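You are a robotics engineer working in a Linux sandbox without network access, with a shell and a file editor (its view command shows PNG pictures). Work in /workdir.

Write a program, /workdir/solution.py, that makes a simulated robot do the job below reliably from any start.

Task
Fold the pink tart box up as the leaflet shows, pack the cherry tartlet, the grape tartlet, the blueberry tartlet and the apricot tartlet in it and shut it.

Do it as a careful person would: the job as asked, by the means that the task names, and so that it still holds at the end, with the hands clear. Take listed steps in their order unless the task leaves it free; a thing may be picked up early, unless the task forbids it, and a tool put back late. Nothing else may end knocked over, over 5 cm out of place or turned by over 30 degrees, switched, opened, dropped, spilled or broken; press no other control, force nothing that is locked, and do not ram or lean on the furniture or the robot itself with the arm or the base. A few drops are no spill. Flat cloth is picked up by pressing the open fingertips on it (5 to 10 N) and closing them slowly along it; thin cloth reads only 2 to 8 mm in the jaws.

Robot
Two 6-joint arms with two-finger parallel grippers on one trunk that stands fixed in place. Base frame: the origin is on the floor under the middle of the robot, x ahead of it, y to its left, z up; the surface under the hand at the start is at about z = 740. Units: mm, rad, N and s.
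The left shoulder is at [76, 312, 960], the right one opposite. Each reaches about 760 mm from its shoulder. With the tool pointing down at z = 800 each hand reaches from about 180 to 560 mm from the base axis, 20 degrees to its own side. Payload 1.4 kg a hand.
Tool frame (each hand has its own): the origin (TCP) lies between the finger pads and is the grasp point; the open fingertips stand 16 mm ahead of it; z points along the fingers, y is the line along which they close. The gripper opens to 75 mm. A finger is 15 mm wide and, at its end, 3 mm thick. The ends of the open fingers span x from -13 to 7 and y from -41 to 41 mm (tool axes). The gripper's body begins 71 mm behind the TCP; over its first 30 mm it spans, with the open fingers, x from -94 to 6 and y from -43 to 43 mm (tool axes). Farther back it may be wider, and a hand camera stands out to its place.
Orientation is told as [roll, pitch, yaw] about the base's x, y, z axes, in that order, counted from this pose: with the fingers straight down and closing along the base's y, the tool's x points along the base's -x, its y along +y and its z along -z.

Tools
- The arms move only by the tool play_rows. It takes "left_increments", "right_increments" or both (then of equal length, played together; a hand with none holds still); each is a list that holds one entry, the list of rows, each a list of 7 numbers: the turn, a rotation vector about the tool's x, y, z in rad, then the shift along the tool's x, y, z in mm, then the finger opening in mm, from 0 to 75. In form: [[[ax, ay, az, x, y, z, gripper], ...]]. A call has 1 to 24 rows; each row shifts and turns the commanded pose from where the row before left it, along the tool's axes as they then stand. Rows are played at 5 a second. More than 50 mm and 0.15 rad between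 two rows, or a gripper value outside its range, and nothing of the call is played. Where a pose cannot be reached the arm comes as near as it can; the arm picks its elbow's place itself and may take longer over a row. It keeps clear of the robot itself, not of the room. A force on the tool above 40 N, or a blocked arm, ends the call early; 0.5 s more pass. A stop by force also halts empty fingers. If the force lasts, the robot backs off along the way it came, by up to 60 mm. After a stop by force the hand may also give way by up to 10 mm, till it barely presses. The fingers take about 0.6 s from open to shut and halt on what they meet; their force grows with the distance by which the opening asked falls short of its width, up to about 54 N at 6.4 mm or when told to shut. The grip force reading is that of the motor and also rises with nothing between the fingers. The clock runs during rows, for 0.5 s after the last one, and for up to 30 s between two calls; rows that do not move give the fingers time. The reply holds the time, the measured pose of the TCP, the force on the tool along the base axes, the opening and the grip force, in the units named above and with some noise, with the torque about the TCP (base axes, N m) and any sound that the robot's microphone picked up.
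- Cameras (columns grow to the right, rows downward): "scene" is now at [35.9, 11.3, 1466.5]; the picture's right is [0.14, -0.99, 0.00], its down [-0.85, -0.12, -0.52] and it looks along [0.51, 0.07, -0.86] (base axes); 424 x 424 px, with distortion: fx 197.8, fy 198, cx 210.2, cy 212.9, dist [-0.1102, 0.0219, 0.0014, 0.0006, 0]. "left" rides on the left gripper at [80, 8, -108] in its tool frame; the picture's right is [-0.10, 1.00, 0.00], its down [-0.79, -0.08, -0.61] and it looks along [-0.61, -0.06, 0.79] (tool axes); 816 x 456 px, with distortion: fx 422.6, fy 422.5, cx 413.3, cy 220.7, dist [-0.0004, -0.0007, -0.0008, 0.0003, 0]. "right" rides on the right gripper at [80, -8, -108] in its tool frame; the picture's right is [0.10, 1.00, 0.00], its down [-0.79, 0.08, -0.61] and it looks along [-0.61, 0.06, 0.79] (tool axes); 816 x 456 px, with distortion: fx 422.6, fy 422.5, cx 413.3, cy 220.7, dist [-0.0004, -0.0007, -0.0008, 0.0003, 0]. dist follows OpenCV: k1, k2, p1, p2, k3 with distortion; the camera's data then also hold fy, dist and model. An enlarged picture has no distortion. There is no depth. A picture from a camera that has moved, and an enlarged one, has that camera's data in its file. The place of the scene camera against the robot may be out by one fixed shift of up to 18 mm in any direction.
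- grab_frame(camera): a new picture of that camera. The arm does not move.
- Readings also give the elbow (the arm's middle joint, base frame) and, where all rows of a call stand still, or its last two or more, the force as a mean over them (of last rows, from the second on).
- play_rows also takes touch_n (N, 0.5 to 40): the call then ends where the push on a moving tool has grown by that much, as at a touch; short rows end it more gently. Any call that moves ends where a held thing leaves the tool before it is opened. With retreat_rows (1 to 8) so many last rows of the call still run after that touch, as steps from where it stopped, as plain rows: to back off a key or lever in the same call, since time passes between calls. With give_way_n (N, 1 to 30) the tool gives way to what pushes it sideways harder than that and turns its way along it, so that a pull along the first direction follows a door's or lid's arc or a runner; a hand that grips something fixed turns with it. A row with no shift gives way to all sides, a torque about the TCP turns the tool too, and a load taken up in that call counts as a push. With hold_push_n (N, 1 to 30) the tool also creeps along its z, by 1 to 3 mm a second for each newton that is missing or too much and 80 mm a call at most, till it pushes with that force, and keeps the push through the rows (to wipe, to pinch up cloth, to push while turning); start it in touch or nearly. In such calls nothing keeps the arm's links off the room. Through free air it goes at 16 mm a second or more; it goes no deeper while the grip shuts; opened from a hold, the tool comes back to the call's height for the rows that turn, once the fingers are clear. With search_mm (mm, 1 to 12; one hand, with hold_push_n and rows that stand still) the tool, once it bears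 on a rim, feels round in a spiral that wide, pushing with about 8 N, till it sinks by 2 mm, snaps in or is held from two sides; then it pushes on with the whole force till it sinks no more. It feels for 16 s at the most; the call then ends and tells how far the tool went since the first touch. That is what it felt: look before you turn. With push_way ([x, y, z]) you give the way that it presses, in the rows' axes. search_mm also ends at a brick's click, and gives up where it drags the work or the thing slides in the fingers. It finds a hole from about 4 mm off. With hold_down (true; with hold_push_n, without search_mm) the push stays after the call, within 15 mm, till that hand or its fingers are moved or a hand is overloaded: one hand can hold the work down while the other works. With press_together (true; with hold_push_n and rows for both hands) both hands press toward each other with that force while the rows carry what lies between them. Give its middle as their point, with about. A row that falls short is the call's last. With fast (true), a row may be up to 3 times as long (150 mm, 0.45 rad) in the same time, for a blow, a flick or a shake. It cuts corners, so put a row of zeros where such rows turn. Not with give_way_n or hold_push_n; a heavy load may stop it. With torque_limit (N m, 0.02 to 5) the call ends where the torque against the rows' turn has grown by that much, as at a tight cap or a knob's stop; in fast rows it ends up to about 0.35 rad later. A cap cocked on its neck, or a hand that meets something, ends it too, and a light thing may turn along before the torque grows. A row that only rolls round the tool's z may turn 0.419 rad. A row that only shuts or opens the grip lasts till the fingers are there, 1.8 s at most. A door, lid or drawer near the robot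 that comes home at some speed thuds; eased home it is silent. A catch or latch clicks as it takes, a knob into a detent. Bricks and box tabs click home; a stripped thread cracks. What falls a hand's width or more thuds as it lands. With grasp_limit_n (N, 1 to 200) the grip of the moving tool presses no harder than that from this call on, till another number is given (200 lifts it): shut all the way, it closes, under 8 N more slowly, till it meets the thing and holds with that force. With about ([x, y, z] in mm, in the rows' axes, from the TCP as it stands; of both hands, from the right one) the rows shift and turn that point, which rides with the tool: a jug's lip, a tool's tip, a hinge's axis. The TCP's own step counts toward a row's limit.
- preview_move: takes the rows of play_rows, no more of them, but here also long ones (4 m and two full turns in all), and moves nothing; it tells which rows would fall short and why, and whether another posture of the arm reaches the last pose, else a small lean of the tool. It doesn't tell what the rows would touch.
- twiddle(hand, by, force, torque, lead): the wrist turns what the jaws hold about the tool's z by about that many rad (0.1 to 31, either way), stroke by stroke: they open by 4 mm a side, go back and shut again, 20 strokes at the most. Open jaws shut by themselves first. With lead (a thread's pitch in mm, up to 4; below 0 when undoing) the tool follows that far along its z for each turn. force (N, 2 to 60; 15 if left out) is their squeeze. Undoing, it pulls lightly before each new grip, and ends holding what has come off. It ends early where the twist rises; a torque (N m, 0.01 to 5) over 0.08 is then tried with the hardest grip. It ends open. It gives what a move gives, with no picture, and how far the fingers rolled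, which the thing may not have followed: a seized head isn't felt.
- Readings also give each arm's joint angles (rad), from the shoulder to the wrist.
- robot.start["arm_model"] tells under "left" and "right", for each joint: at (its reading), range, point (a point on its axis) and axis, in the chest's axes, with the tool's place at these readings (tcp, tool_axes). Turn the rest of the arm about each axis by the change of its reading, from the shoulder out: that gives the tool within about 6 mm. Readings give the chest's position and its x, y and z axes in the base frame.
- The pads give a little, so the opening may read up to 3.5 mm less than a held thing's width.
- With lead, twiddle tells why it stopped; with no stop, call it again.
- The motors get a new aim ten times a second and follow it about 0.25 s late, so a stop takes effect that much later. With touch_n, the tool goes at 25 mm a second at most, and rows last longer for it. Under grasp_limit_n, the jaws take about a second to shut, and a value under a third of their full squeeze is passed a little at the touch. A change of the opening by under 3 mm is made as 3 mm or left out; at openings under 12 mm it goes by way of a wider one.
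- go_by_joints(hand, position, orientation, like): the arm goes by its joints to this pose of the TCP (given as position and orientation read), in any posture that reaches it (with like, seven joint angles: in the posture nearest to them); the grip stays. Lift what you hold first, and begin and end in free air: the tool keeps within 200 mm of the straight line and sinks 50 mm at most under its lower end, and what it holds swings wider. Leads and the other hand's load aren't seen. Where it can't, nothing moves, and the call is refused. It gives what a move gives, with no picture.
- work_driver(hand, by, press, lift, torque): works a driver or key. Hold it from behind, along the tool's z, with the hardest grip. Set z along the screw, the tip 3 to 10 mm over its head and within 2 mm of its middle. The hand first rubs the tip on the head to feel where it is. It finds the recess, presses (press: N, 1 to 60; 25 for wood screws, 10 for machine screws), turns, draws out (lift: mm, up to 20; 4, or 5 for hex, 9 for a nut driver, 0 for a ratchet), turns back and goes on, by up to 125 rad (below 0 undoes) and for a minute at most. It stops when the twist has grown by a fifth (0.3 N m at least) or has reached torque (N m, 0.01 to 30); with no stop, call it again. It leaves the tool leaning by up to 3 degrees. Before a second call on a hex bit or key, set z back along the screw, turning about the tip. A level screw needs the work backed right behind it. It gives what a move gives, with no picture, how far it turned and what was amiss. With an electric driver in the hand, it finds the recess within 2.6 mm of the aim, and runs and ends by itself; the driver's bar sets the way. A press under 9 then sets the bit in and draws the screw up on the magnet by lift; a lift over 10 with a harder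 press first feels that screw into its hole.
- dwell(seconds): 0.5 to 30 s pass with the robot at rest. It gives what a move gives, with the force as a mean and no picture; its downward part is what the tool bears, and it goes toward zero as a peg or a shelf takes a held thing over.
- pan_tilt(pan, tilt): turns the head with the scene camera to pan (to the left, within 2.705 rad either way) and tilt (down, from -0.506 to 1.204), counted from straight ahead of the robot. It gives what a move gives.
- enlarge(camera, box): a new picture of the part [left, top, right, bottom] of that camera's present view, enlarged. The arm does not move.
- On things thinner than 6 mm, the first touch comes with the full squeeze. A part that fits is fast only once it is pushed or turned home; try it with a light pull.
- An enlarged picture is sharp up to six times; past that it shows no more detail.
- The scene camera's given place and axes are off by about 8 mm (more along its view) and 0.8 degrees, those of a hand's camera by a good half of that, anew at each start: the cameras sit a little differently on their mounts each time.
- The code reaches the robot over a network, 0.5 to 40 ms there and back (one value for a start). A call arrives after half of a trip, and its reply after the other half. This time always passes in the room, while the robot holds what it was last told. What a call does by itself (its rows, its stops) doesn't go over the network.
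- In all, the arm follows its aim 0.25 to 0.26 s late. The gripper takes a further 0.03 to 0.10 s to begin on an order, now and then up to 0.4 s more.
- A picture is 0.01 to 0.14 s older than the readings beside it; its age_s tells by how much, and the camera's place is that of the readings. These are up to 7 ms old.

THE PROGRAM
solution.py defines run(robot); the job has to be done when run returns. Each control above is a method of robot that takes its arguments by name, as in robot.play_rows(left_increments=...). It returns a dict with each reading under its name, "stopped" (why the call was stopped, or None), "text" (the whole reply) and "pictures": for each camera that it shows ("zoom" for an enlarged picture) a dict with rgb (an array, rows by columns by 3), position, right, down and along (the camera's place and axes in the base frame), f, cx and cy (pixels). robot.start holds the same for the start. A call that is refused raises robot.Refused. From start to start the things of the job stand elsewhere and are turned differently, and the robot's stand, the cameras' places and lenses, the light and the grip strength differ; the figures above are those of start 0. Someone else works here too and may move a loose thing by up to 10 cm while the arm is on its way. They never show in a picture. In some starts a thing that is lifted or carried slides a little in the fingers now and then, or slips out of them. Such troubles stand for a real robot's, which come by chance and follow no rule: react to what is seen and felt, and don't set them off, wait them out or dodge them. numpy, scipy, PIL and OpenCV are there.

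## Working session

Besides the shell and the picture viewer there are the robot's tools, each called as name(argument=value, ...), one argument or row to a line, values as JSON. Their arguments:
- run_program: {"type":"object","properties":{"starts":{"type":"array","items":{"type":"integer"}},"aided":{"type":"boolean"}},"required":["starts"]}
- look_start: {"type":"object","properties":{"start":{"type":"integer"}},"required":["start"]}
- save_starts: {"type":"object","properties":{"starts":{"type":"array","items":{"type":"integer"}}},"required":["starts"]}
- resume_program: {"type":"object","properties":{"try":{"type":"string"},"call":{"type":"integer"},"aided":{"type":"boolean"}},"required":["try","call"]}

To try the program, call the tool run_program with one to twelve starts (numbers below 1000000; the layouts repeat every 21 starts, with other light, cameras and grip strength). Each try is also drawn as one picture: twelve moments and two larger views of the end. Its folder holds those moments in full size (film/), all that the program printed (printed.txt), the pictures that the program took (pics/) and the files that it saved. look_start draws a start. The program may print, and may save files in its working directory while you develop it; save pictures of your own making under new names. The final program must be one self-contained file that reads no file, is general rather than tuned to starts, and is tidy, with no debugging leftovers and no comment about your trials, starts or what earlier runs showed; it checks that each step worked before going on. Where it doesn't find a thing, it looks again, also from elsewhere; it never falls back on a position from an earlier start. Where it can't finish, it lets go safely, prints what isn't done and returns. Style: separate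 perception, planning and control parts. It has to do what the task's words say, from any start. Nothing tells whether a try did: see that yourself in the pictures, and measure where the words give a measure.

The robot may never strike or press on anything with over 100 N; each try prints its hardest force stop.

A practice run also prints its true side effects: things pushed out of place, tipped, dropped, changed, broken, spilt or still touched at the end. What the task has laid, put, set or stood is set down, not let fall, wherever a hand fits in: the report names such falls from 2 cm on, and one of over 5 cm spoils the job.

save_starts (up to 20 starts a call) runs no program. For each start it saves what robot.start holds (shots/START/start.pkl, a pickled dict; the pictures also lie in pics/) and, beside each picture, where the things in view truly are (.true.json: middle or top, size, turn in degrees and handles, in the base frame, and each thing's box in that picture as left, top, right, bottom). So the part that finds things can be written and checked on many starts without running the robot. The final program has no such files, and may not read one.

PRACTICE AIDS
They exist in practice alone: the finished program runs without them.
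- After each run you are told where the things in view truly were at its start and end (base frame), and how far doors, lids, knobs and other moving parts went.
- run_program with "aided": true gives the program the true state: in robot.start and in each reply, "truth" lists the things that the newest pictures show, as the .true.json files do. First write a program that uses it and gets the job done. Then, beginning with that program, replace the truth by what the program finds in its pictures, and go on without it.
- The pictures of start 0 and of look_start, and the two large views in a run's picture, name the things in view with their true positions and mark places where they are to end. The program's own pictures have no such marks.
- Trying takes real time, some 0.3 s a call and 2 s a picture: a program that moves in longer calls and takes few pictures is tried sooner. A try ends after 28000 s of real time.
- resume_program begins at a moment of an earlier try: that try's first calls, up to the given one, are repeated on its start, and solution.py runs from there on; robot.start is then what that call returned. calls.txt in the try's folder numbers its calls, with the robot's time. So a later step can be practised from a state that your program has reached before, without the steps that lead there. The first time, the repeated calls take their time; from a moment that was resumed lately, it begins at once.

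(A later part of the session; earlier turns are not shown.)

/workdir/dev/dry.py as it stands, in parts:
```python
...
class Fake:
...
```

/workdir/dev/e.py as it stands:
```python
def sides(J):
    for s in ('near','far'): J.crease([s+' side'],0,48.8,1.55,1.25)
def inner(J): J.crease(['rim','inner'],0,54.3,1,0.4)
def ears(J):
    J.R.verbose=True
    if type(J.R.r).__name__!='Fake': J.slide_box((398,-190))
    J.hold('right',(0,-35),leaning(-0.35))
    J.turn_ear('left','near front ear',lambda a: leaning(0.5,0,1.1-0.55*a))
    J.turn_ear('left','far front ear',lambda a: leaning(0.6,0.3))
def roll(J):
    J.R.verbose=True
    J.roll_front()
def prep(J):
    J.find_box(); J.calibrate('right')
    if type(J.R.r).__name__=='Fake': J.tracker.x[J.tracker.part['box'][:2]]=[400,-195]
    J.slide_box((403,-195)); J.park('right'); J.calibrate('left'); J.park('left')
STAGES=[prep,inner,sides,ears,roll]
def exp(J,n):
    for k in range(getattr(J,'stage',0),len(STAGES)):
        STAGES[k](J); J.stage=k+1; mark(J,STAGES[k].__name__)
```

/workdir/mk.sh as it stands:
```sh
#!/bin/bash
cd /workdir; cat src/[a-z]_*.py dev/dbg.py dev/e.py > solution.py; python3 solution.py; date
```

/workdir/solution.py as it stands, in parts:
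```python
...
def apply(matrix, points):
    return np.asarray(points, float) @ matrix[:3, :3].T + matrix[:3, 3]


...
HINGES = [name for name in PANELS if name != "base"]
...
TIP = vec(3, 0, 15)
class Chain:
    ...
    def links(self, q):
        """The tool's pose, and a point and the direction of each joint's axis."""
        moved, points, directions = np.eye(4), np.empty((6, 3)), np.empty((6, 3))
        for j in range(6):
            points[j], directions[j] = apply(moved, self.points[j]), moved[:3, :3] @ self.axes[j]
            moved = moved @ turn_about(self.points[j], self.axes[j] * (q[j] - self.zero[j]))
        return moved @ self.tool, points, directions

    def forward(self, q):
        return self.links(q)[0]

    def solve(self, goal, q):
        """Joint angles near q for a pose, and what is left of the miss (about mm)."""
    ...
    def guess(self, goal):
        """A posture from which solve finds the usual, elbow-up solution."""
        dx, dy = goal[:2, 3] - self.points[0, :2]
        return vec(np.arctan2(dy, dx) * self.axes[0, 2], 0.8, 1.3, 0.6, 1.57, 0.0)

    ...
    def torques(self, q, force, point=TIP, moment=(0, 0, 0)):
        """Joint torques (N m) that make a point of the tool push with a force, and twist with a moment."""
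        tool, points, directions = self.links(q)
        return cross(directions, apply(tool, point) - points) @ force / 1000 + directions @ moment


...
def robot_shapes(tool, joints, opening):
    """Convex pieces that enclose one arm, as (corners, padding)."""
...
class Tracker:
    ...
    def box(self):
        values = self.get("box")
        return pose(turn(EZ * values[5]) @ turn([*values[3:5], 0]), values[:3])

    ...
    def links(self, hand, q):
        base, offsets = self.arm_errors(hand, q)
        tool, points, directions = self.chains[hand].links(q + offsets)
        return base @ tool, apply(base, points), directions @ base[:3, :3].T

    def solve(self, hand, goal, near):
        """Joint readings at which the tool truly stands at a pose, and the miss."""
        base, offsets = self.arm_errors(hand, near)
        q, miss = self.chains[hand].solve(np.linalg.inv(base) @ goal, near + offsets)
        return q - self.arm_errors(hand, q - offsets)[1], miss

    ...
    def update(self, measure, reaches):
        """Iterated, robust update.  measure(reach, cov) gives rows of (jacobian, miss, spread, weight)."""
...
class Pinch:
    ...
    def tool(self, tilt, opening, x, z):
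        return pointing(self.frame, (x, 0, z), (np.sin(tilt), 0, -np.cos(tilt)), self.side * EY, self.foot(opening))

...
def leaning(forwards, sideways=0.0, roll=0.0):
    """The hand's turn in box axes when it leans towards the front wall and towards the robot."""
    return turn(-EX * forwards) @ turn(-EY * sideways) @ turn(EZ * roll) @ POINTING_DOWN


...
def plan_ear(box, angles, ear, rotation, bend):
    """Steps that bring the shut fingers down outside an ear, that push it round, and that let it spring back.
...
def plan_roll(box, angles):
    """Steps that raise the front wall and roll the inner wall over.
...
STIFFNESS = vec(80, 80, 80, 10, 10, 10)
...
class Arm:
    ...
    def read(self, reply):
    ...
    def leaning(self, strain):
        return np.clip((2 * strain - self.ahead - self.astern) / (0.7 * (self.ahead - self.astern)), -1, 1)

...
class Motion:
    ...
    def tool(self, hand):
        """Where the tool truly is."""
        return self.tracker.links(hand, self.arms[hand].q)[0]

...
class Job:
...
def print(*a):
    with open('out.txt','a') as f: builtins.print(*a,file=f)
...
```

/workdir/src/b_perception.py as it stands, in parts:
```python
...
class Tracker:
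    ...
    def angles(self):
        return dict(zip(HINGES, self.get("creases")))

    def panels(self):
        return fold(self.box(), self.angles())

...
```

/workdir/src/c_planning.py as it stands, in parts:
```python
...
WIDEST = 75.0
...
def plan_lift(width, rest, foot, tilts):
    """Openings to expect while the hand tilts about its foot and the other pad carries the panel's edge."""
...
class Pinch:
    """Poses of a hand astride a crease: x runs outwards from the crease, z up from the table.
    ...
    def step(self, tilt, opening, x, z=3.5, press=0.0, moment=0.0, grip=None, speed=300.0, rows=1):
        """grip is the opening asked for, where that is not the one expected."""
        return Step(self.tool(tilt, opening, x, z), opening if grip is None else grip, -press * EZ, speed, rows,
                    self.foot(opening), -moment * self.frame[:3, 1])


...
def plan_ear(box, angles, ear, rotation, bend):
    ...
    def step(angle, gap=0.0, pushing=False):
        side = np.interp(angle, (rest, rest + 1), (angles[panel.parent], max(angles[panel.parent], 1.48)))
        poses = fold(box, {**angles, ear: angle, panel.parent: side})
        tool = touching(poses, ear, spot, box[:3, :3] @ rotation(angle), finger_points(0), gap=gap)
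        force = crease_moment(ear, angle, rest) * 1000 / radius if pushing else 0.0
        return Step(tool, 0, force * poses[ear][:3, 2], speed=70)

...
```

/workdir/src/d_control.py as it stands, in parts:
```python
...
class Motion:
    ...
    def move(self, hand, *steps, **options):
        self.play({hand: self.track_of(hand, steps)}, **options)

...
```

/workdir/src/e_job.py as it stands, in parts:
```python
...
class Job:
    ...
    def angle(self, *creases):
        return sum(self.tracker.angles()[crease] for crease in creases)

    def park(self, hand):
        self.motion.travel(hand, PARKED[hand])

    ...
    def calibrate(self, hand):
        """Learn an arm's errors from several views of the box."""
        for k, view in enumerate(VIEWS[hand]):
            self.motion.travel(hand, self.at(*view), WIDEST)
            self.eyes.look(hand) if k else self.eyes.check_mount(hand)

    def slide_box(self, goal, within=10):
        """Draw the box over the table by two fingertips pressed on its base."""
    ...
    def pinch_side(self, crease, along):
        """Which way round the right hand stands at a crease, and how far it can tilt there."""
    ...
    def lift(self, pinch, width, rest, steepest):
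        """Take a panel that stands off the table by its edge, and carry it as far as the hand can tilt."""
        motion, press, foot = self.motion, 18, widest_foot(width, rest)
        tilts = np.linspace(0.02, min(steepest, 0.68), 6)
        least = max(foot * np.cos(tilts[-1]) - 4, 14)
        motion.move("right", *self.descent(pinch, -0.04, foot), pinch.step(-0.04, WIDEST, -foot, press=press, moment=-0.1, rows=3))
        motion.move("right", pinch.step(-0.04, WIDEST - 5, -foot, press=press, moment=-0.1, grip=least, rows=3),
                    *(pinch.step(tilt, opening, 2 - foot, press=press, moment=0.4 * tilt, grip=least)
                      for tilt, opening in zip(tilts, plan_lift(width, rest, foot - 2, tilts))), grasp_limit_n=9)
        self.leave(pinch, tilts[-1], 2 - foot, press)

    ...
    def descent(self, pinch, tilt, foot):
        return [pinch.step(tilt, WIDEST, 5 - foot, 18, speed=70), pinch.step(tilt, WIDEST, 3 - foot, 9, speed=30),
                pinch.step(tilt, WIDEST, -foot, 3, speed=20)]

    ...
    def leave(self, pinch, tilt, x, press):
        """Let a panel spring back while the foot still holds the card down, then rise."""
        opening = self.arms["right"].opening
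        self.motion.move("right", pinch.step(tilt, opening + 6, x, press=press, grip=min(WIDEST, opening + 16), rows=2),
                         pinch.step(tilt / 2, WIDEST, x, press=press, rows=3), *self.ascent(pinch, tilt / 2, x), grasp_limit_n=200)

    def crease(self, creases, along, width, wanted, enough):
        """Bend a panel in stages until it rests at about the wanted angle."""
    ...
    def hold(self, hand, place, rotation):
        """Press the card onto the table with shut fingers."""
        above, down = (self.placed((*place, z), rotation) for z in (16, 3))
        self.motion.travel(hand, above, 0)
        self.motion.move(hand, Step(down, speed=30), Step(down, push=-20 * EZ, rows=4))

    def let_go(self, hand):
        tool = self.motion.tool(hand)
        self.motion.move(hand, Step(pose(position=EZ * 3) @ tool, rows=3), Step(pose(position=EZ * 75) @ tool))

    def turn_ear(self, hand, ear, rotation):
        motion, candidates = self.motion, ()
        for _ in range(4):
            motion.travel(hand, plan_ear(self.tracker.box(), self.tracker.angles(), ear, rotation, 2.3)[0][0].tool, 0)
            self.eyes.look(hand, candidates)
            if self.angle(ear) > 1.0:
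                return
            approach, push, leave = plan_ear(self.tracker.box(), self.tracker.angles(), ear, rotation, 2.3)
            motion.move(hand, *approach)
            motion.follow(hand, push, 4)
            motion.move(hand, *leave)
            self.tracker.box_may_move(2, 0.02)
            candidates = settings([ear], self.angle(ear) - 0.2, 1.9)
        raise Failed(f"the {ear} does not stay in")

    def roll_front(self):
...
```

resume_program(
  try="031_start12",
  call=115,
  aided=true,
)

```text
start 12: the program ran to its end; ended at 239 s after 7 calls; force stops 0; side effects: tart box is still touched; picture: runs/032_start12/film.png
truly, at the start (base frame, mm): pink tart box middle [510.0, -142.0, 742.0], turned 180.0 degrees; cherry tartlet middle [628.0, 162.0, 762.0], turned 96.0 degrees; pink tart box inside top [510.0, -143.0, 743.0], turned 180.0 degrees; grape tartlet middle [619.0, 248.0, 762.0], turned 119.0 degrees; blueberry tartlet middle [528.0, 151.0, 762.0], turned 142.0 degrees; apricot tartlet middle [519.0, 237.0, 762.0], turned 165.0 degrees; pink tart box right side middle [404.0, -141.0, 742.0], turned to -0.0 degrees (shut 90.0, open 0.0); pink tart box right front ear middle [404.0, -29.0, 741.0], turned to 0.0 degrees (shut 90.0, open 0.0); pink tart box right back ear middle [404.0, -252.0, 742.0], turned to -0.0 degrees (shut 90.0, open 0.0); pink tart box front wall middle [510.0, -30.0, 741.0], turned to 0.0 degrees (shut 90.0, open 0.0); pink tart box wall top middle [510.0, -2.0, 741.0], turned to -0.0 degrees (shut 90.0, open 0.0); pink tart box inner wall middle [510.0, 25.0, 741.0], turned to -0.0 degrees (shut 90.0, open 0.0); pink tart box back wall middle [510.0, -253.0, 742.0], turned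 to -0.0 degrees (shut 90.0, open 0.0); pink tart box right lid wing middle [414.0, -362.0, 741.0], turned to 0.0 degrees (shut 90.0, open 0.0); pink tart box left side middle [616.0, -142.0, 742.0], turned to -0.0 degrees (shut 90.0, open 0.0); pink tart box left front ear middle [616.0, -29.0, 741.0], turned to 0.0 degrees (shut 90.0, open 0.0)
truly, at the end (base frame, mm): pink tart box middle [397.0, -184.0, 741.0], turned -178.0 degrees; cherry tartlet middle [628.0, 162.0, 762.0], turned 96.0 degrees; pink tart box inside top [397.0, -186.0, 743.0], turned -178.0 degrees; grape tartlet middle [619.0, 248.0, 762.0], turned 119.0 degrees; blueberry tartlet middle [528.0, 151.0, 762.0], turned 142.0 degrees; apricot tartlet middle [519.0, 237.0, 762.0], turned 165.0 degrees; pink tart box back wall middle [401.0, -296.0, 741.0], turned to 0.0 degrees (shut 90.0, open 0.0); pink tart box left side middle [485.0, -181.0, 765.0], turned to 74.2 degrees (shut 90.0, open 0.0); pink tart box right side middle [310.0, -188.0, 766.0], turned to 77.2 degrees (shut 90.0, open 0.0); pink tart box left back ear middle [489.0, -292.0, 765.0], turned to 0.0 degrees (shut 90.0, open 0.0); pink tart box right back ear middle [314.0, -298.0, 765.0], turned to -0.9 degrees (shut 90.0, open 0.0); pink tart box front wall middle [393.0, -73.0, 742.0], turned to 0.0 degrees (shut 90.0, open 0.0); pink tart box left front ear middle [482.0, -69.0, 765.0], turned to -1.3 degrees (shut 90.0, open 0.0); pink tart box lid middle [405.0, -402.0, 742.0], turned to -0.0 degrees (shut 90.0, open 0.0); pink tart box right front ear middle [306.0, -75.0, 765.0], turned to -0.9 degrees (shut 90.0, open 0.0); pink tart box wall top middle [392.0, -45.0, 742.0], turned to 11.1 degrees (shut 90.0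, open 0.0)
truly, parts that move: pink tart box right side turns from 90 (shut) to 0 (open) degrees: -0 at the start, -0 to 135.8 on the way, 77.2 at the end; pink tart box right front ear turns from 90 (shut) to 0 (open) degrees: 0 at the start, -4.1 to 0.1 on the way, -0.9 at the end; pink tart box right back ear turns from 90 (shut) to 0 (open) degrees: -0 at the start, -4.1 to -0 on the way, -0.9 at the end; pink tart box front wall turns from 90 (shut) to 0 (open) degrees: 0 at the start, -0.9 to 0.2 on the way, 0 at the end; pink tart box wall top turns from 90 (shut) to 0 (open) degrees: -0 at the start, -0 to 29.9 on the way, 11.1 at the end; pink tart box inner wall turns from 90 (shut) to 0 (open) degrees: -0 at the start, -0.1 to 43.3 on the way, 17.2 at the end; pink tart box back wall turns from 90 (shut) to 0 (open) degrees: -0 at the start, -0 to 0.1 on the way, 0 at the end; pink tart box right lid wing turns from 90 (shut) to 0 (open) degrees: 0 at the start, 0 to 0 on the way, 0 at the end
```

```bash
cd /workdir && cat runs/032_start12/out.txt; cat runs/032_start12/calls.txt | tail -9
```

```text
resumed /workdir/runs/031_start12/cp115.pkl
#116 travel r[-0 -63 13][0 12 14] e[0 -0 -1] F[-1 -0 2] g75/0 | (378,-213,2)y2 NS=77 FS=74 FFE=-1 rim=11 inner=17 
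#117 slide_box r[26 -27 4][26 48 4] e[4 1 1] F[-6 -5 11] g75/2 | (396,-186,1)y2 
#118 slide_box r[28 -26 96][29 49 96] e[3 0 2] F[0 1 -1] g75/0 | (397,-184,2)y2 
  look#120 r 0.68 120 err(4,-4,0) 
#122 hold r[-0 -37 3] e[-0 -2 -0] F[0 -0 25] g0/42 | (397,-184,1)y2 
FAILED the left arm cannot reach [287. -59. 824.] ['exp:1438', 'ears:1426', 'turn_ear:1292', 'travel:1043']
END 122 239.0 (397,-184,1)y2 NS=77 FS=74 FFE=-1 rim=11 
114 222.7 s play_rows
115 222.8 s grab_frame
116 227.4 s play_rows
117 229.7 s play_rows
118 231.8 s play_rows
119 233.9 s play_rows
120 233.9 s grab_frame
121 237.2 s play_rows
122 239.0 s play_rows
```

```bash
cd /workdir && cat > dev/marg.py <<'E'
"""joint margins of plans: exec after import"""
import sys,runpy,pickle,numpy as np
sys.path.insert(0,'/workdir/dev'); import dry
G=runpy.run_path('/workdir/solution.py'); globals().update(G)
np.set_printoptions(precision=2,suppress=True,linewidth=200)
F=dry.Fake(3,G); J=Job(F); M=J.motion; T=J.tracker
def setbox(x,y,yaw=0): T.x[T.part['box'][[0,1,5]]]=[x,y,np.radians(yaw)]
def margin(hand,steps):
    """least joint margin (with the push), the joint, least x of the hand's parts"""
    ch=M.arms[hand].chain; q=None; worst=(9,0); lx=999
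    for s in steps:
        q0,miss=T.solve(hand,s.tool,ch.guess(s.tool) if q is None else q)
        if q is None: q0,miss=T.solve(hand,s.tool,(q0+np.pi)%(2*np.pi)-np.pi)
        q=q0
        if miss>1: return 'far'
        c=q+ch.torques(q,s.push[:3],TIP,s.push[3:])/STIFFNESS
        m=np.minimum(np.minimum(q,c)-ch.low,ch.high-np.maximum(q,c)); worst=min(worst,(round(m.min(),2),int(m.argmin())))
        lx=min(lx,min(p[:,0].min()-r for p,r in robot_shapes(ch.forward(c),ch.links(c)[1],s.opening or 0)[:4]))
    return f'{worst[0]:.2f}j{worst[1]}x{lx:.0f}'
BOXES=[(398,-190,0),(385,-200,5),(410,-200,-5),(410,-180,5),(385,-180,-5)]
def over(hand,plan,label=''):
    o=[]
    for b in BOXES: setbox(*b); o.append(margin(hand,plan()))
    print(label,*o)
E
cat > tmp/t.py <<'E'
exec(open('/workdir/dev/marg.py').read())
A={h:0. for h in HINGES}; A.update({'near side':1.3,'far side':1.3,'rim':0.25,'inner':0.25})
for r0,k in ((-1.2,-0.6),(-1.2,0),(-1.57,-0.4),(0.6,-0.5),(0,0)):
  for f,s in ((0.5,0),(0.35,0)):
    over('left',lambda:sum(plan_ear(T.box(),A,'near front ear',lambda a:leaning(f,s,r0+k*a),2.3),[]),f'near {r0} {k} {f} {s}')
for f,s in ((0.6,0.3),(0.5,0.2),(0.6,0.0),(0.4,0.3)):
    over('left',lambda:sum(plan_ear(T.box(),A,'far front ear',lambda a:leaning(f,s,0),2.3),[]),f'far {f} {s}')
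over('left',lambda:plan_roll(T.box(),A),'roll')
setbox(0,0)
for s in plan_roll(T.box(),A): print(apply(s.tool,s.point)-[0,0,740],apply(s.tool,s.point*[1,-1,1])-[0,0,740],round(s.opening),s.push[:3],np.degrees(np.arcsin(-s.tool[2,1])).round())
E
python3 tmp/t.py
```

```text
(no output)
```

```bash
cd /workdir && rm -f out.txt; sed -i 's/globals().update(G)/globals().update(G); del print/' dev/marg.py && python3 tmp/t.py
```

```text
near -1.2 -0.6 0.5 0 0.49j5x231 0.64j5x197 0.37j5x255 0.57j5x222 0.39j5x231
near -1.2 -0.6 0.35 0 0.49j5x231 0.63j5x198 0.37j5x256 0.57j5x223 0.39j5x231
near -1.2 0 0.5 0 0.98j3x231 1.06j3x197 0.86j3x259 1.03j3x222 0.96j3x234
near -1.2 0 0.35 0 0.76j3x231 0.79j3x198 0.63j3x258 0.79j3x223 0.77j3x233
near -1.57 -0.4 0.5 0 0.58j5x236 0.73j5x211 0.46j5x255 0.66j5x236 0.48j5x231
near -1.57 -0.4 0.35 0 0.58j5x238 0.72j5x212 0.46j5x256 0.66j5x237 0.48j5x232
near 0.6 -0.5 0.5 0 0.60j5x185 0.41j5x160 0.74j5x210 0.50j5x185 0.74j5x185
near 0.6 -0.5 0.35 0 0.59j5x186 0.41j5x162 0.61j3x209 0.50j5x187 0.72j5x184
near 0 0 0.5 0 1.00j3x168 0.99j5x140 0.86j3x197 1.03j2x165 0.96j3x172
near 0 0 0.35 0 0.80j3x167 0.87j3x140 0.67j3x194 0.85j3x165 0.78j3x169
far 0.6 0.3 1.03j1x308 1.07j5x283 0.78j2x332 1.09j1x308 1.00j1x307
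far 0.5 0.2 0.81j3x318 0.98j3x293 far 0.92j3x318 0.74j3x317
far 0.6 0.0 far 0.78j3x315 far 0.66j3x340 far
far 0.4 0.3 0.85j3x308 0.98j3x284 far 0.93j3x309 0.82j3x305
roll 0.69j3x241 0.63j3x217 0.63j3x264 0.67j3x241 0.79j3x240
[  0.   179.56   3.  ] [  0.   179.56   3.  ] 0 [0. 0. 0.] 29.0
[  0.   169.29  25.65] [  0.   174.43  22.55] 6 [ 0.   -0.62  0.36] 31.0
[  0.   153.46  47.75] [  0.   163.46  41.12] 12 [ 0.   -1.22  0.46] 34.0
[  0.   139.29  61.18] [  0.   153.85  50.6 ] 18 [ 0.   -1.6   0.23] 36.0
[  0.   123.27  70.39] [  0.   142.06  55.46] 24 [ 0.   -2.06 -0.34] 38.0
[  0.   105.66  75.16] [  0.   128.33  55.51] 30 [ 0.   -2.33 -1.18] 41.0
[ 0.   87.68 75.1 ] [  0.   113.85  50.37] 36 [ 0.   -2.35 -2.2 ] 43.0
[ 0.   75.21 68.16] [  0.   102.83  39.72] 40 [ 0.  -2.1 -3.9] 46.0
[ 0.   66.48 59.17] [ 0.   96.31 28.46] 43 [ 0.   -1.92 -4.72] 46.0
[ 0.   61.19 51.28] [ 0.   93.84 28.68] 40 [ 0.   -1.64 -4.97] 35.0
[ 0.   58.95 43.62] [ 0.   91.93 29.13] 36 [ 0.   -1.37 -4.83] 24.0
[ 0.   59.81 35.94] [ 0.   90.48 29.37] 31 [ 0.   -1.14 -4.26] 12.0
[ 0.   64.32 29.55] [ 0.   89.99 29.51] 26 [ 0.   -1.01 -3.24] 0.0
[ 0.   70.52 24.85] [ 0.   89.5  24.85] 19 [ 0.   -0.92 -1.75] -0.0
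[ 0.  78.  22.5] [ 0.  88.  22.5] 10 [ 0.   -0.83 -0.  ] -0.0
```

```bash
cd /workdir && sed -i 's/leaning(0.5,0,1.1-0.55\*a)/leaning(0.45,0,-1.3-0.3*a)/; s/leaning(0.6,0.3)/leaning(0.55,0.35)/' dev/e.py && ./mk.sh
```

```text
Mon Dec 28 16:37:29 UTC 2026
```

resume_program(
  try="031_start12",
  call=115,
  aided=true,
)

```text
start 12: the program ran to its end; ended at 291 s after 59 calls; force stops 0; side effects: tart box is still touched; picture: runs/033_start12/film.png
truly, at the start (base frame, mm): pink tart box middle [510.0, -142.0, 742.0], turned 180.0 degrees; cherry tartlet middle [628.0, 162.0, 762.0], turned 96.0 degrees; pink tart box inside top [510.0, -143.0, 743.0], turned 180.0 degrees; grape tartlet middle [619.0, 248.0, 762.0], turned 119.0 degrees; blueberry tartlet middle [528.0, 151.0, 762.0], turned 142.0 degrees; apricot tartlet middle [519.0, 237.0, 762.0], turned 165.0 degrees; pink tart box right side middle [404.0, -141.0, 742.0], turned to -0.0 degrees (shut 90.0, open 0.0); pink tart box right front ear middle [404.0, -29.0, 741.0], turned to 0.0 degrees (shut 90.0, open 0.0); pink tart box right back ear middle [404.0, -252.0, 742.0], turned to -0.0 degrees (shut 90.0, open 0.0); pink tart box front wall middle [510.0, -30.0, 741.0], turned to 0.0 degrees (shut 90.0, open 0.0); pink tart box wall top middle [510.0, -2.0, 741.0], turned to -0.0 degrees (shut 90.0, open 0.0); pink tart box inner wall middle [510.0, 25.0, 741.0], turned to -0.0 degrees (shut 90.0, open 0.0); pink tart box back wall middle [510.0, -253.0, 742.0], turned to -0.0 degrees (shut 90.0, open 0.0); pink tart box right lid wing middle [414.0, -362.0, 741.0], turned to 0.0 degrees (shut 90.0, open 0.0); pink tart box left side middle [616.0, -142.0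, 742.0], turned to -0.0 degrees (shut 90.0, open 0.0); pink tart box left front ear middle [616.0, -29.0, 741.0], turned to 0.0 degrees (shut 90.0, open 0.0)
truly, at the end (base frame, mm): pink tart box middle [400.0, -185.0, 741.0], turned -179.0 degrees; cherry tartlet middle [628.0, 162.0, 762.0], turned 96.0 degrees; pink tart box inside top [400.0, -186.0, 743.0], turned -179.0 degrees; grape tartlet middle [619.0, 248.0, 762.0], turned 119.0 degrees; blueberry tartlet middle [528.0, 151.0, 762.0], turned 142.0 degrees; pink tart box right front ear middle [340.0, -92.0, 771.0], turned to 69.0 degrees (shut 90.0, open 0.0); pink tart box back wall middle [402.0, -296.0, 741.0], turned to 0.0 degrees (shut 90.0, open 0.0); pink tart box left side middle [489.0, -184.0, 765.0], turned to 74.2 degrees (shut 90.0, open 0.0); pink tart box right side middle [314.0, -186.0, 766.0], turned to 78.2 degrees (shut 90.0, open 0.0); pink tart box front wall middle [399.0, -73.0, 741.0], turned to -0.0 degrees (shut 90.0, open 0.0); pink tart box inner wall middle [398.0, -20.0, 753.0], turned to 17.2 degrees (shut 90.0, open 0.0); pink tart box wall top middle [399.0, -46.0, 742.0], turned to 8.3 degrees (shut 90.0, open 0.0); pink tart box left back ear middle [490.0, -294.0, 765.0], turned to 0.0 degrees (shut 90.0, open 0.0); pink tart box right back ear middle [315.0, -296.0, 765.0], turned to -0.9 degrees (shut 90.0, open 0.0); pink tart box left front ear middle [488.0, -71.0, 765.0], turned to -1.3 degrees (shut 90.0, open 0.0); pink tart box lid middle [403.0, -402.0, 741.0], turned to -0.0 degrees (shut 90.0, open 0.0)
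truly, parts that move: pink tart box right side turns from 90 (shut) to 0 (open) degrees: -0 at the start, -0 to 103.6 on the way, 78.2 at the end; pink tart box right front ear turns from 90 (shut) to 0 (open) degrees: 0 at the start, -0.9 to 136.9 on the way, 69 at the end; pink tart box right back ear turns from 90 (shut) to 0 (open) degrees: -0 at the start, -0.9 to -0 on the way, -0.9 at the end; pink tart box front wall turns from 90 (shut) to 0 (open) degrees: 0 at the start, -2.6 to 0.1 on the way, -0 at the end; pink tart box wall top turns from 90 (shut) to 0 (open) degrees: -0 at the start, -0 to 11.1 on the way, 8.3 at the end; pink tart box inner wall turns from 90 (shut) to 0 (open) degrees: -0 at the start, -0 to 17.2 on the way, 17.2 at the end; pink tart box back wall turns from 90 (shut) to 0 (open) degrees: -0 at the start, -0 to 0.6 on the way, 0 at the end; pink tart box right lid wing turns from 90 (shut) to 0 (open) degrees: 0 at the start, 0 to 0 on the way, 0 at the end
```

```bash
cd /workdir && tail -n +6 runs/033_start12/out.txt
```

```text
#122 hold r[-0 -38 3] e[-0 -3 0] F[-3 -1 25] g0/38 | (397,-186,1)y2 
  look#124 l 0.57 37 err(4,-3,0) 
#125 turn_ear l[-114 122 26] e[-3 -1 -1] F[0 0 3] g0/42 | 
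#126 turn_ear l[-99 122 31] e[3 -1 1] F[-4 3 1] g0/42 | NFE=4 
#127 turn_ear l[-92 123 33] e[-3 -3 1] F[-4 3 2] g0/42 | NS=82 NFE=7 
#128 turn_ear l[-79 123 34] e[-3 -2 -0] F[-6 4 1] g0/42 | NS=93 NFE=12 
#129 turn_ear l[-75 124 33] e[-12 4 -2] F[-7 5 2] g0/42 | NS=94 NFE=15 rim=9 
#130 turn_ear l[-68 123 34] e[-14 11 -2] F[-8 6 4] g0/42 | (397,-186,2)y2 NS=102 front=-2 rim=7 
#131 turn_ear l[-69 114 30] e[-22 12 -6] F[-9 9 3] g0/42 | (397,-186,2)y2t1 NS=104 rim=6 
#132 turn_ear l[-71 107 28] e[-27 17 -9] F[-11 10 3] g0/42 | 
#133 turn_ear l[-71 107 27] e[-28 28 -9] F[-10 14 4] g0/42 | 
#134 turn_ear l[-76 93 26] e[-31 25 -10] F[-9 10 4] g0/42 | (397,-186,2)y2 NS=101 
#135 turn_ear l[-55 107 84] e[-1 -8 4] F[0 -1 -2] g0/43 | (399,-185,1)y1 NS=78 NFE=-0 front=-0 rim=8 
  look#137 l 0.60 41 err(4,-2,0) NFE=-0/-0 score
#138 turn_ear l[-111 124 27] e[-0 1 -0] F[0 -0 2] g0/42 | 
#139 turn_ear l[-99 120 31] e[3 -3 2] F[-3 3 2] g0/42 | 
#140 turn_ear l[-92 123 33] e[-2 -3 1] F[-4 4 1] g0/42 | NS=82 NFE=7 
#141 turn_ear l[-79 123 34] e[-3 -1 -0] F[-6 4 0] g0/42 | NS=92 NFE=12 
#142 turn_ear l[-73 124 33] e[-10 4 -2] F[-7 5 2] g0/43 | NS=94 NFE=17 
#143 turn_ear l[-68 124 33] e[-15 12 -2] F[-8 8 4] g0/42 | (399,-185,2)y1 NS=98 front=-1 rim=7 
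#144 turn_ear l[-67 115 30] e[-21 14 -7] F[-9 8 3] g0/42 | (399,-185,2)y1t1 NS=102 front=-3 rim=6 
#145 turn_ear l[-66 115 30] e[-23 25 -7] F[-10 13 5] g0/42 | 
#146 turn_ear l[-72 103 26] e[-29 24 -11] F[-10 11 4] g0/42 | (399,-185,2)y1 NS=100 
#147 turn_ear l[-76 90 25] e[-31 23 -11] F[-10 12 4] g0/42 | 
#148 turn_ear l[-53 107 85] e[0 -8 4] F[0 -0 -2] g0/42 | (400,-185,1)y1 NS=78 NFE=4 front=-0 rim=8 
  look#150 l 0.61 46 err(4,-2,-0) NFE=4/4 score
#151 turn_ear l[-109 127 27] e[-1 1 -1] F[-0 0 2] g0/43 | 
#152 turn_ear l[-97 121 32] e[2 -4 2] F[-3 3 1] g0/43 | 
#153 turn_ear l[-89 124 34] e[-2 -2 1] F[-4 3 1] g0/42 | NS=82 NFE=11 
#154 turn_ear l[-77 124 34] e[-3 -0 -1] F[-6 3 1] g0/42 | NS=90 NFE=17 
#155 turn_ear l[-68 123 33] e[-6 4 -3] F[-6 4 1] g0/42 | NS=94 NFE=27 
#156 turn_ear l[-66 123 33] e[-14 12 -2] F[-8 8 3] g0/42 | 
#157 turn_ear l[-63 123 34] e[-17 22 -2] F[-9 13 7] g0/42 | (400,-185,2)y1 NS=96 front=-1 
#158 turn_ear l[-63 122 34] e[-20 33 -3] F[-9 15 11] g0/42 | 
#159 turn_ear l[-62 121 34] e[-20 43 -3] F[-8 17 10] g0/42 | 
#160 turn_ear l[-73 104 25] e[-28 37 -11] F[-8 13 4] g0/42 | (400,-185,1)y1 NS=94 front=-0 
#161 turn_ear l[-55 108 84] e[-1 -7 3] F[-1 -0 -2] g0/42 | NS=78 NFE=11 
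  look#163 l 0.53 49 err(5,-3,-0) NFE=11/11 score
#164 turn_ear l[-104 128 27] e[0 1 -1] F[1 -0 2] g0/42 | 
#165 turn_ear l[-93 122 32] e[3 -4 1] F[-2 3 0] g0/42 | NFE=13 
#166 turn_ear l[-85 124 34] e[-1 -2 1] F[-5 4 2] g0/43 | NS=82 NFE=20 
#167 turn_ear l[-74 123 34] e[-3 -0 -1] F[-4 5 1] g0/42 | NS=88 NFE=27 
#168 turn_ear l[-64 119 34] e[-4 2 -2] F[-5 5 -0] g0/42 | NS=91 NFE=41 
#169 turn_ear l[-53 109 36] e[-2 0 0] F[-6 5 1] g0/42 | NFE=66 
#170 turn_ear l[-42 94 39] e[3 -5 2] F[-4 5 2] g0/42 | NFE=91 
#171 turn_ear l[-38 87 39] e[4 -1 2] F[-4 6 2] g0/43 | NS=92 NFE=101 
#172 turn_ear l[-41 76 40] e[2 -1 3] F[-5 6 1] g0/42 | NS=91 NFE=118 
#173 turn_ear l[-45 65 39] e[-0 -2 3] F[-3 6 2] g0/42 | NS=92 NFE=137 
#174 turn_ear l[-50 111 81] e[4 -4 0] F[-0 0 -2] g0/42 | NS=78 NFE=69 
FAILED the near front ear does not stay in ['exp:1438', 'ears:1426', 'turn_ear:1302']
END 174 291.0 (400,-185,1)y1 NS=78 FS=74 NFE=69 FFE=-1 rim=8 inner=17 
```

```bash
cd /workdir && python3 - <<'E'
p='src/c_planning.py'; s=open(p).read()
s=s.replace("max(angles[panel.parent], 1.48)","max(angles[panel.parent], 1.42)")
open(p,'w').write(s)
p='src/e_job.py'; s=open(p).read()
a=s.index("        tilts = np.linspace(0.02"); b=s.index("        self.leave(pinch, tilts[-1]")
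s=s[:a]+'''        first = np.clip((width * np.sin(rest) - 12) / WIDEST, -0.03, 0.1)
        tilts = np.linspace(first + 0.06, min(steepest, 0.7), 6)
        least = max(foot * np.cos(tilts[-1]) - 4, 14)
        motion.move("right", *self.descent(pinch, first, foot), pinch.step(first, WIDEST, -foot, press=press, rows=3))
        motion.move("right", pinch.step(first, WIDEST - 5, -foot, press=press, grip=least, rows=3),
                    *(pinch.step(tilt, opening, 2 - foot, press=press, moment=0.4 * tilt, grip=least)
                      for tilt, opening in zip(tilts, plan_lift(width, rest, foot - 2, tilts))), grasp_limit_n=11)
'''+s[b:]
s=s.replace("""            if self.angle(ear) > 1.0:
                return""","""            if self.angle(ear) > 1.0:
                return""")
open(p,'w').write(s)
p='dev/e.py'; s=open(p).read()
s=s.replace("    for s in ('near','far'): J.crease([s+' side'],0,48.8,1.55,1.25)","    J.hold('left',(0,168),leaning(0.5))\n    for s in ('near','far'): J.crease([s+' side'],0,48.8,1.55,1.28)\n    J.let_go('left')")
s=s.replace("def inner(J): J.crease(['rim','inner'],0,54.3,1,0.4)","""def inner(J):
    J.R.verbose=False
    J.let_go('right'); J.park('left')
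    J.crease(['rim','inner'],-16,54.3,1,0.3)""")
s=s.replace("    if type(J.R.r).__name__!='Fake': J.slide_box((398,-190))\n","")
s=s.replace("    J.roll_front()","    J.hold('right',(0,-35),leaning(-0.35)); J.roll_front()").replace("[prep,inner,sides,ears,roll]","[prep,sides,ears,inner,roll]").replace("J.calibrate('left'); J.park('left')","J.calibrate('left')")
open(p,'w').write(s)
E
./mk.sh; python3 dev/dry.py 3; cat > tmp/t.py <<'E'
exec(open('/workdir/dev/marg.py').read())
setbox(400,-195)
for al in (-16,16):
    sd,st=J.pinch_side('rim',al); t=Pinch(T.panels(),'rim',al,sd).tool(0,45,0,3); print(al,sd,st,t[:3,0],t[:3,3])
E
python3 tmp/t.py
```

```text
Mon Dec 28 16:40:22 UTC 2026
3 ok 241 s
-16 1 0.88 [-1.  0.  0.] [387. -37. 758.]
16 1 0.88 [-1.  0.  0.] [419. -37. 758.]
```

run_program(
  starts=[3,12],
  aided=true,
)

```text
start 3: the program ran to its end; ended at 288 s after 168 calls; force stops 0; side effects: tart box is still touched; picture: runs/034_start3/film.png
truly, at the start (base frame, mm): pink tart box middle [410.0, -191.0, 742.0], turned 180.0 degrees; cherry tartlet middle [357.0, 312.0, 762.0], turned -152.0 degrees; pink tart box inside top [410.0, -193.0, 743.0], turned 180.0 degrees; grape tartlet middle [281.0, 271.0, 762.0], turned -129.0 degrees; blueberry tartlet middle [405.0, 224.0, 762.0], turned -106.0 degrees; apricot tartlet middle [329.0, 183.0, 762.0], turned -83.0 degrees; pink tart box right front ear middle [304.0, -79.0, 741.0], turned to 0.0 degrees (shut 90.0, open 0.0); pink tart box front wall middle [410.0, -80.0, 741.0], turned to 0.0 degrees (shut 90.0, open 0.0); pastry board middle [343.0, 248.0, 746.0], turned -152.0 degrees; pink tart box wall top middle [410.0, -52.0, 741.0], turned to -0.0 degrees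 (shut 90.0, open 0.0); pink tart box right side middle [304.0, -191.0, 742.0], turned to -0.0 degrees (shut 90.0, open 0.0); pink tart box inner wall middle [410.0, -25.0, 741.0], turned to -0.0 degrees (shut 90.0, open 0.0); pink tart box left front ear middle [516.0, -79.0, 741.0], turned to 0.0 degrees (shut 90.0, open 0.0); pink tart box right back ear middle [304.0, -302.0, 742.0], turned to -0.0 degrees (shut 90.0, open 0.0); pink tart box left side middle [516.0, -192.0, 742.0], turned to -0.0 degrees (shut 90.0, open 0.0); pink tart box back wall middle [410.0, -303.0, 742.0], turned to -0.0 degrees (shut 90.0, open 0.0)
truly, at the end (base frame, mm): pink tart box middle [366.0, -188.0, 741.0], turned 178.0 degrees; cherry tartlet middle [357.0, 312.0, 762.0], turned -152.0 degrees; pink tart box inside top [366.0, -189.0, 743.0], turned 178.0 degrees; grape tartlet middle [281.0, 271.0, 762.0], turned -129.0 degrees; blueberry tartlet middle [405.0, 224.0, 762.0], turned -106.0 degrees; apricot tartlet middle [329.0, 183.0, 762.0], turned -83.0 degrees; pink tart box back wall middle [362.0, -299.0, 742.0], turned to 0.0 degrees (shut 90.0, open 0.0); pink tart box right side middle [280.0, -184.0, 766.0], turned to 77.5 degrees (shut 90.0, open 0.0); pink tart box left side middle [452.0, -191.0, 766.0], turned to 78.9 degrees (shut 90.0, open 0.0); pink tart box right back ear middle [274.0, -294.0, 765.0], turned to -1.2 degrees (shut 90.0, open 0.0); pink tart box left back ear middle [448.0, -302.0, 765.0], turned to -1.2 degrees (shut 90.0, open 0.0); pink tart box front wall middle [371.0, -76.0, 742.0], turned to 0.0 degrees (shut 90.0, open 0.0); pink tart box right front ear middle [284.0, -71.0, 765.0], turned to -1.2 degrees (shut 90.0, open 0.0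); pink tart box left front ear middle [458.0, -79.0, 765.0], turned to -1.2 degrees (shut 90.0, open 0.0); pink tart box lid middle [357.0, -405.0, 742.0], turned to -0.0 degrees (shut 90.0, open 0.0); pink tart box wall top middle [372.0, -49.0, 742.0], turned to -0.0 degrees (shut 90.0, open 0.0)
truly, parts that move: pink tart box right front ear turns from 90 (shut) to 0 (open) degrees: 0 at the start, -1.4 to 0 on the way, -1.2 at the end; pink tart box front wall turns from 90 (shut) to 0 (open) degrees: 0 at the start, 0 to 0.1 on the way, 0 at the end; pink tart box wall top turns from 90 (shut) to 0 (open) degrees: -0 at the start, -0.2 to -0 on the way, -0 at the end; pink tart box right side turns from 90 (shut) to 0 (open) degrees: -0 at the start, -0 to 135 on the way, 77.5 at the end; pink tart box inner wall turns from 90 (shut) to 0 (open) degrees: -0 at the start, -0 to 0.2 on the way, 0 at the end; pink tart box left front ear turns from 90 (shut) to 0 (open) degrees: 0 at the start, -2.1 to 0 on the way, -1.2 at the end; pink tart box right back ear turns from 90 (shut) to 0 (open) degrees: -0 at the start, -1.4 to -0 on the way, -1.2 at the end; pink tart box left side turns from 90 (shut) to 0 (open) degrees: -0 at the start, -0 to 135.2 on the way, 78.9 at the end

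start 12: the program ran to its end; ended at 354 s after 207 calls; force stops 0; side effects: tart box is still touched; tart box inner is still touched; picture: runs/034_start12/film.png
truly, at the start (base frame, mm): pink tart box middle [510.0, -142.0, 742.0], turned 180.0 degrees; cherry tartlet middle [628.0, 162.0, 762.0], turned 96.0 degrees; pink tart box inside top [510.0, -143.0, 743.0], turned 180.0 degrees; grape tartlet middle [619.0, 248.0, 762.0], turned 119.0 degrees; blueberry tartlet middle [528.0, 151.0, 762.0], turned 142.0 degrees; apricot tartlet middle [519.0, 237.0, 762.0], turned 165.0 degrees; pink tart box right side middle [404.0, -141.0, 742.0], turned to -0.0 degrees (shut 90.0, open 0.0); pink tart box right front ear middle [404.0, -29.0, 741.0], turned to 0.0 degrees (shut 90.0, open 0.0); pink tart box right back ear middle [404.0, -252.0, 742.0], turned to -0.0 degrees (shut 90.0, open 0.0); pink tart box front wall middle [510.0, -30.0, 741.0], turned to 0.0 degrees (shut 90.0, open 0.0); pink tart box wall top middle [510.0, -2.0, 741.0], turned to -0.0 degrees (shut 90.0, open 0.0); pink tart box inner wall middle [510.0, 25.0, 741.0], turned to -0.0 degrees (shut 90.0, open 0.0); pink tart box back wall middle [510.0, -253.0, 742.0], turned to -0.0 degrees (shut 90.0, open 0.0); pink tart box right lid wing middle [414.0, -362.0, 741.0], turned to 0.0 degrees (shut 90.0, open 0.0); pink tart box left side middle [616.0, -142.0, 742.0], turned to -0.0 degrees (shut 90.0, open 0.0); pink tart box left front ear middle [616.0, -29.0, 741.0], turned to 0.0 degrees (shut 90.0, open 0.0)
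truly, at the end (base frame, mm): pink tart box middle [403.0, -215.0, 741.0], turned 178.0 degrees; cherry tartlet middle [628.0, 162.0, 762.0], turned 96.0 degrees; pink tart box inside top [402.0, -216.0, 743.0], turned 178.0 degrees; grape tartlet middle [619.0, 248.0, 762.0], turned 119.0 degrees; blueberry tartlet middle [528.0, 151.0, 762.0], turned 142.0 degrees; apricot tartlet middle [519.0, 237.0, 762.0], turned 165.0 degrees; pink tart box inner wall middle [404.0, -165.0, 799.0], turned to 28.9 degrees (shut 90.0, open 0.0); pink tart box wall top middle [405.0, -139.0, 792.0], turned to 40.0 degrees (shut 90.0, open 0.0); pink tart box front wall middle [405.0, -132.0, 766.0], turned to 99.8 degrees (shut 90.0, open 0.0); pink tart box right front ear middle [336.0, -149.0, 772.0], turned to 131.6 degrees (shut 90.0, open 0.0); pink tart box back wall middle [399.0, -326.0, 741.0], turned to 0.0 degrees (shut 90.0, open 0.0); pink tart box left front ear middle [472.0, -153.0, 772.0], turned to 131.0 degrees (shut 90.0, open 0.0); pink tart box left side middle [491.0, -217.0, 765.0], turned to 72.4 degrees (shut 90.0, open 0.0); pink tart box right side middle [313.0, -212.0, 765.0], turned to 72.0 degrees (shut 90.0, open 0.0); pink tart box left back ear middle [489.0, -328.0, 765.0], turned to -1.2 degrees (shut 90.0, open 0.0); pink tart box right back ear middle [310.0, -323.0, 765.0], turned to -0.9 degrees (shut 90.0, open 0.0)
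truly, parts that move: pink tart box right side turns from 90 (shut) to 0 (open) degrees: -0 at the start, -0 to 136.3 on the way, 72 at the end; pink tart box right front ear turns from 90 (shut) to 0 (open) degrees: 0 at the start, -3.6 to 133.8 on the way, 131.6 at the end; pink tart box right back ear turns from 90 (shut) to 0 (open) degrees: -0 at the start, -3.6 to -0 on the way, -0.9 at the end; pink tart box front wall turns from 90 (shut) to 0 (open) degrees: 0 at the start, -2.3 to 100.1 on the way, 99.8 at the end; pink tart box wall top turns from 90 (shut) to 0 (open) degrees: -0 at the start, -0.2 to 40 on the way, 40 at the end; pink tart box inner wall turns from 90 (shut) to 0 (open) degrees: -0 at the start, -0.8 to 36.2 on the way, 28.9 at the end; pink tart box back wall turns from 90 (shut) to 0 (open) degrees: -0 at the start, -0 to 0.5 on the way, 0 at the end; pink tart box right lid wing turns from 90 (shut) to 0 (open) degrees: 0 at the start, 0 to 0 on the way, 0 at the end
```

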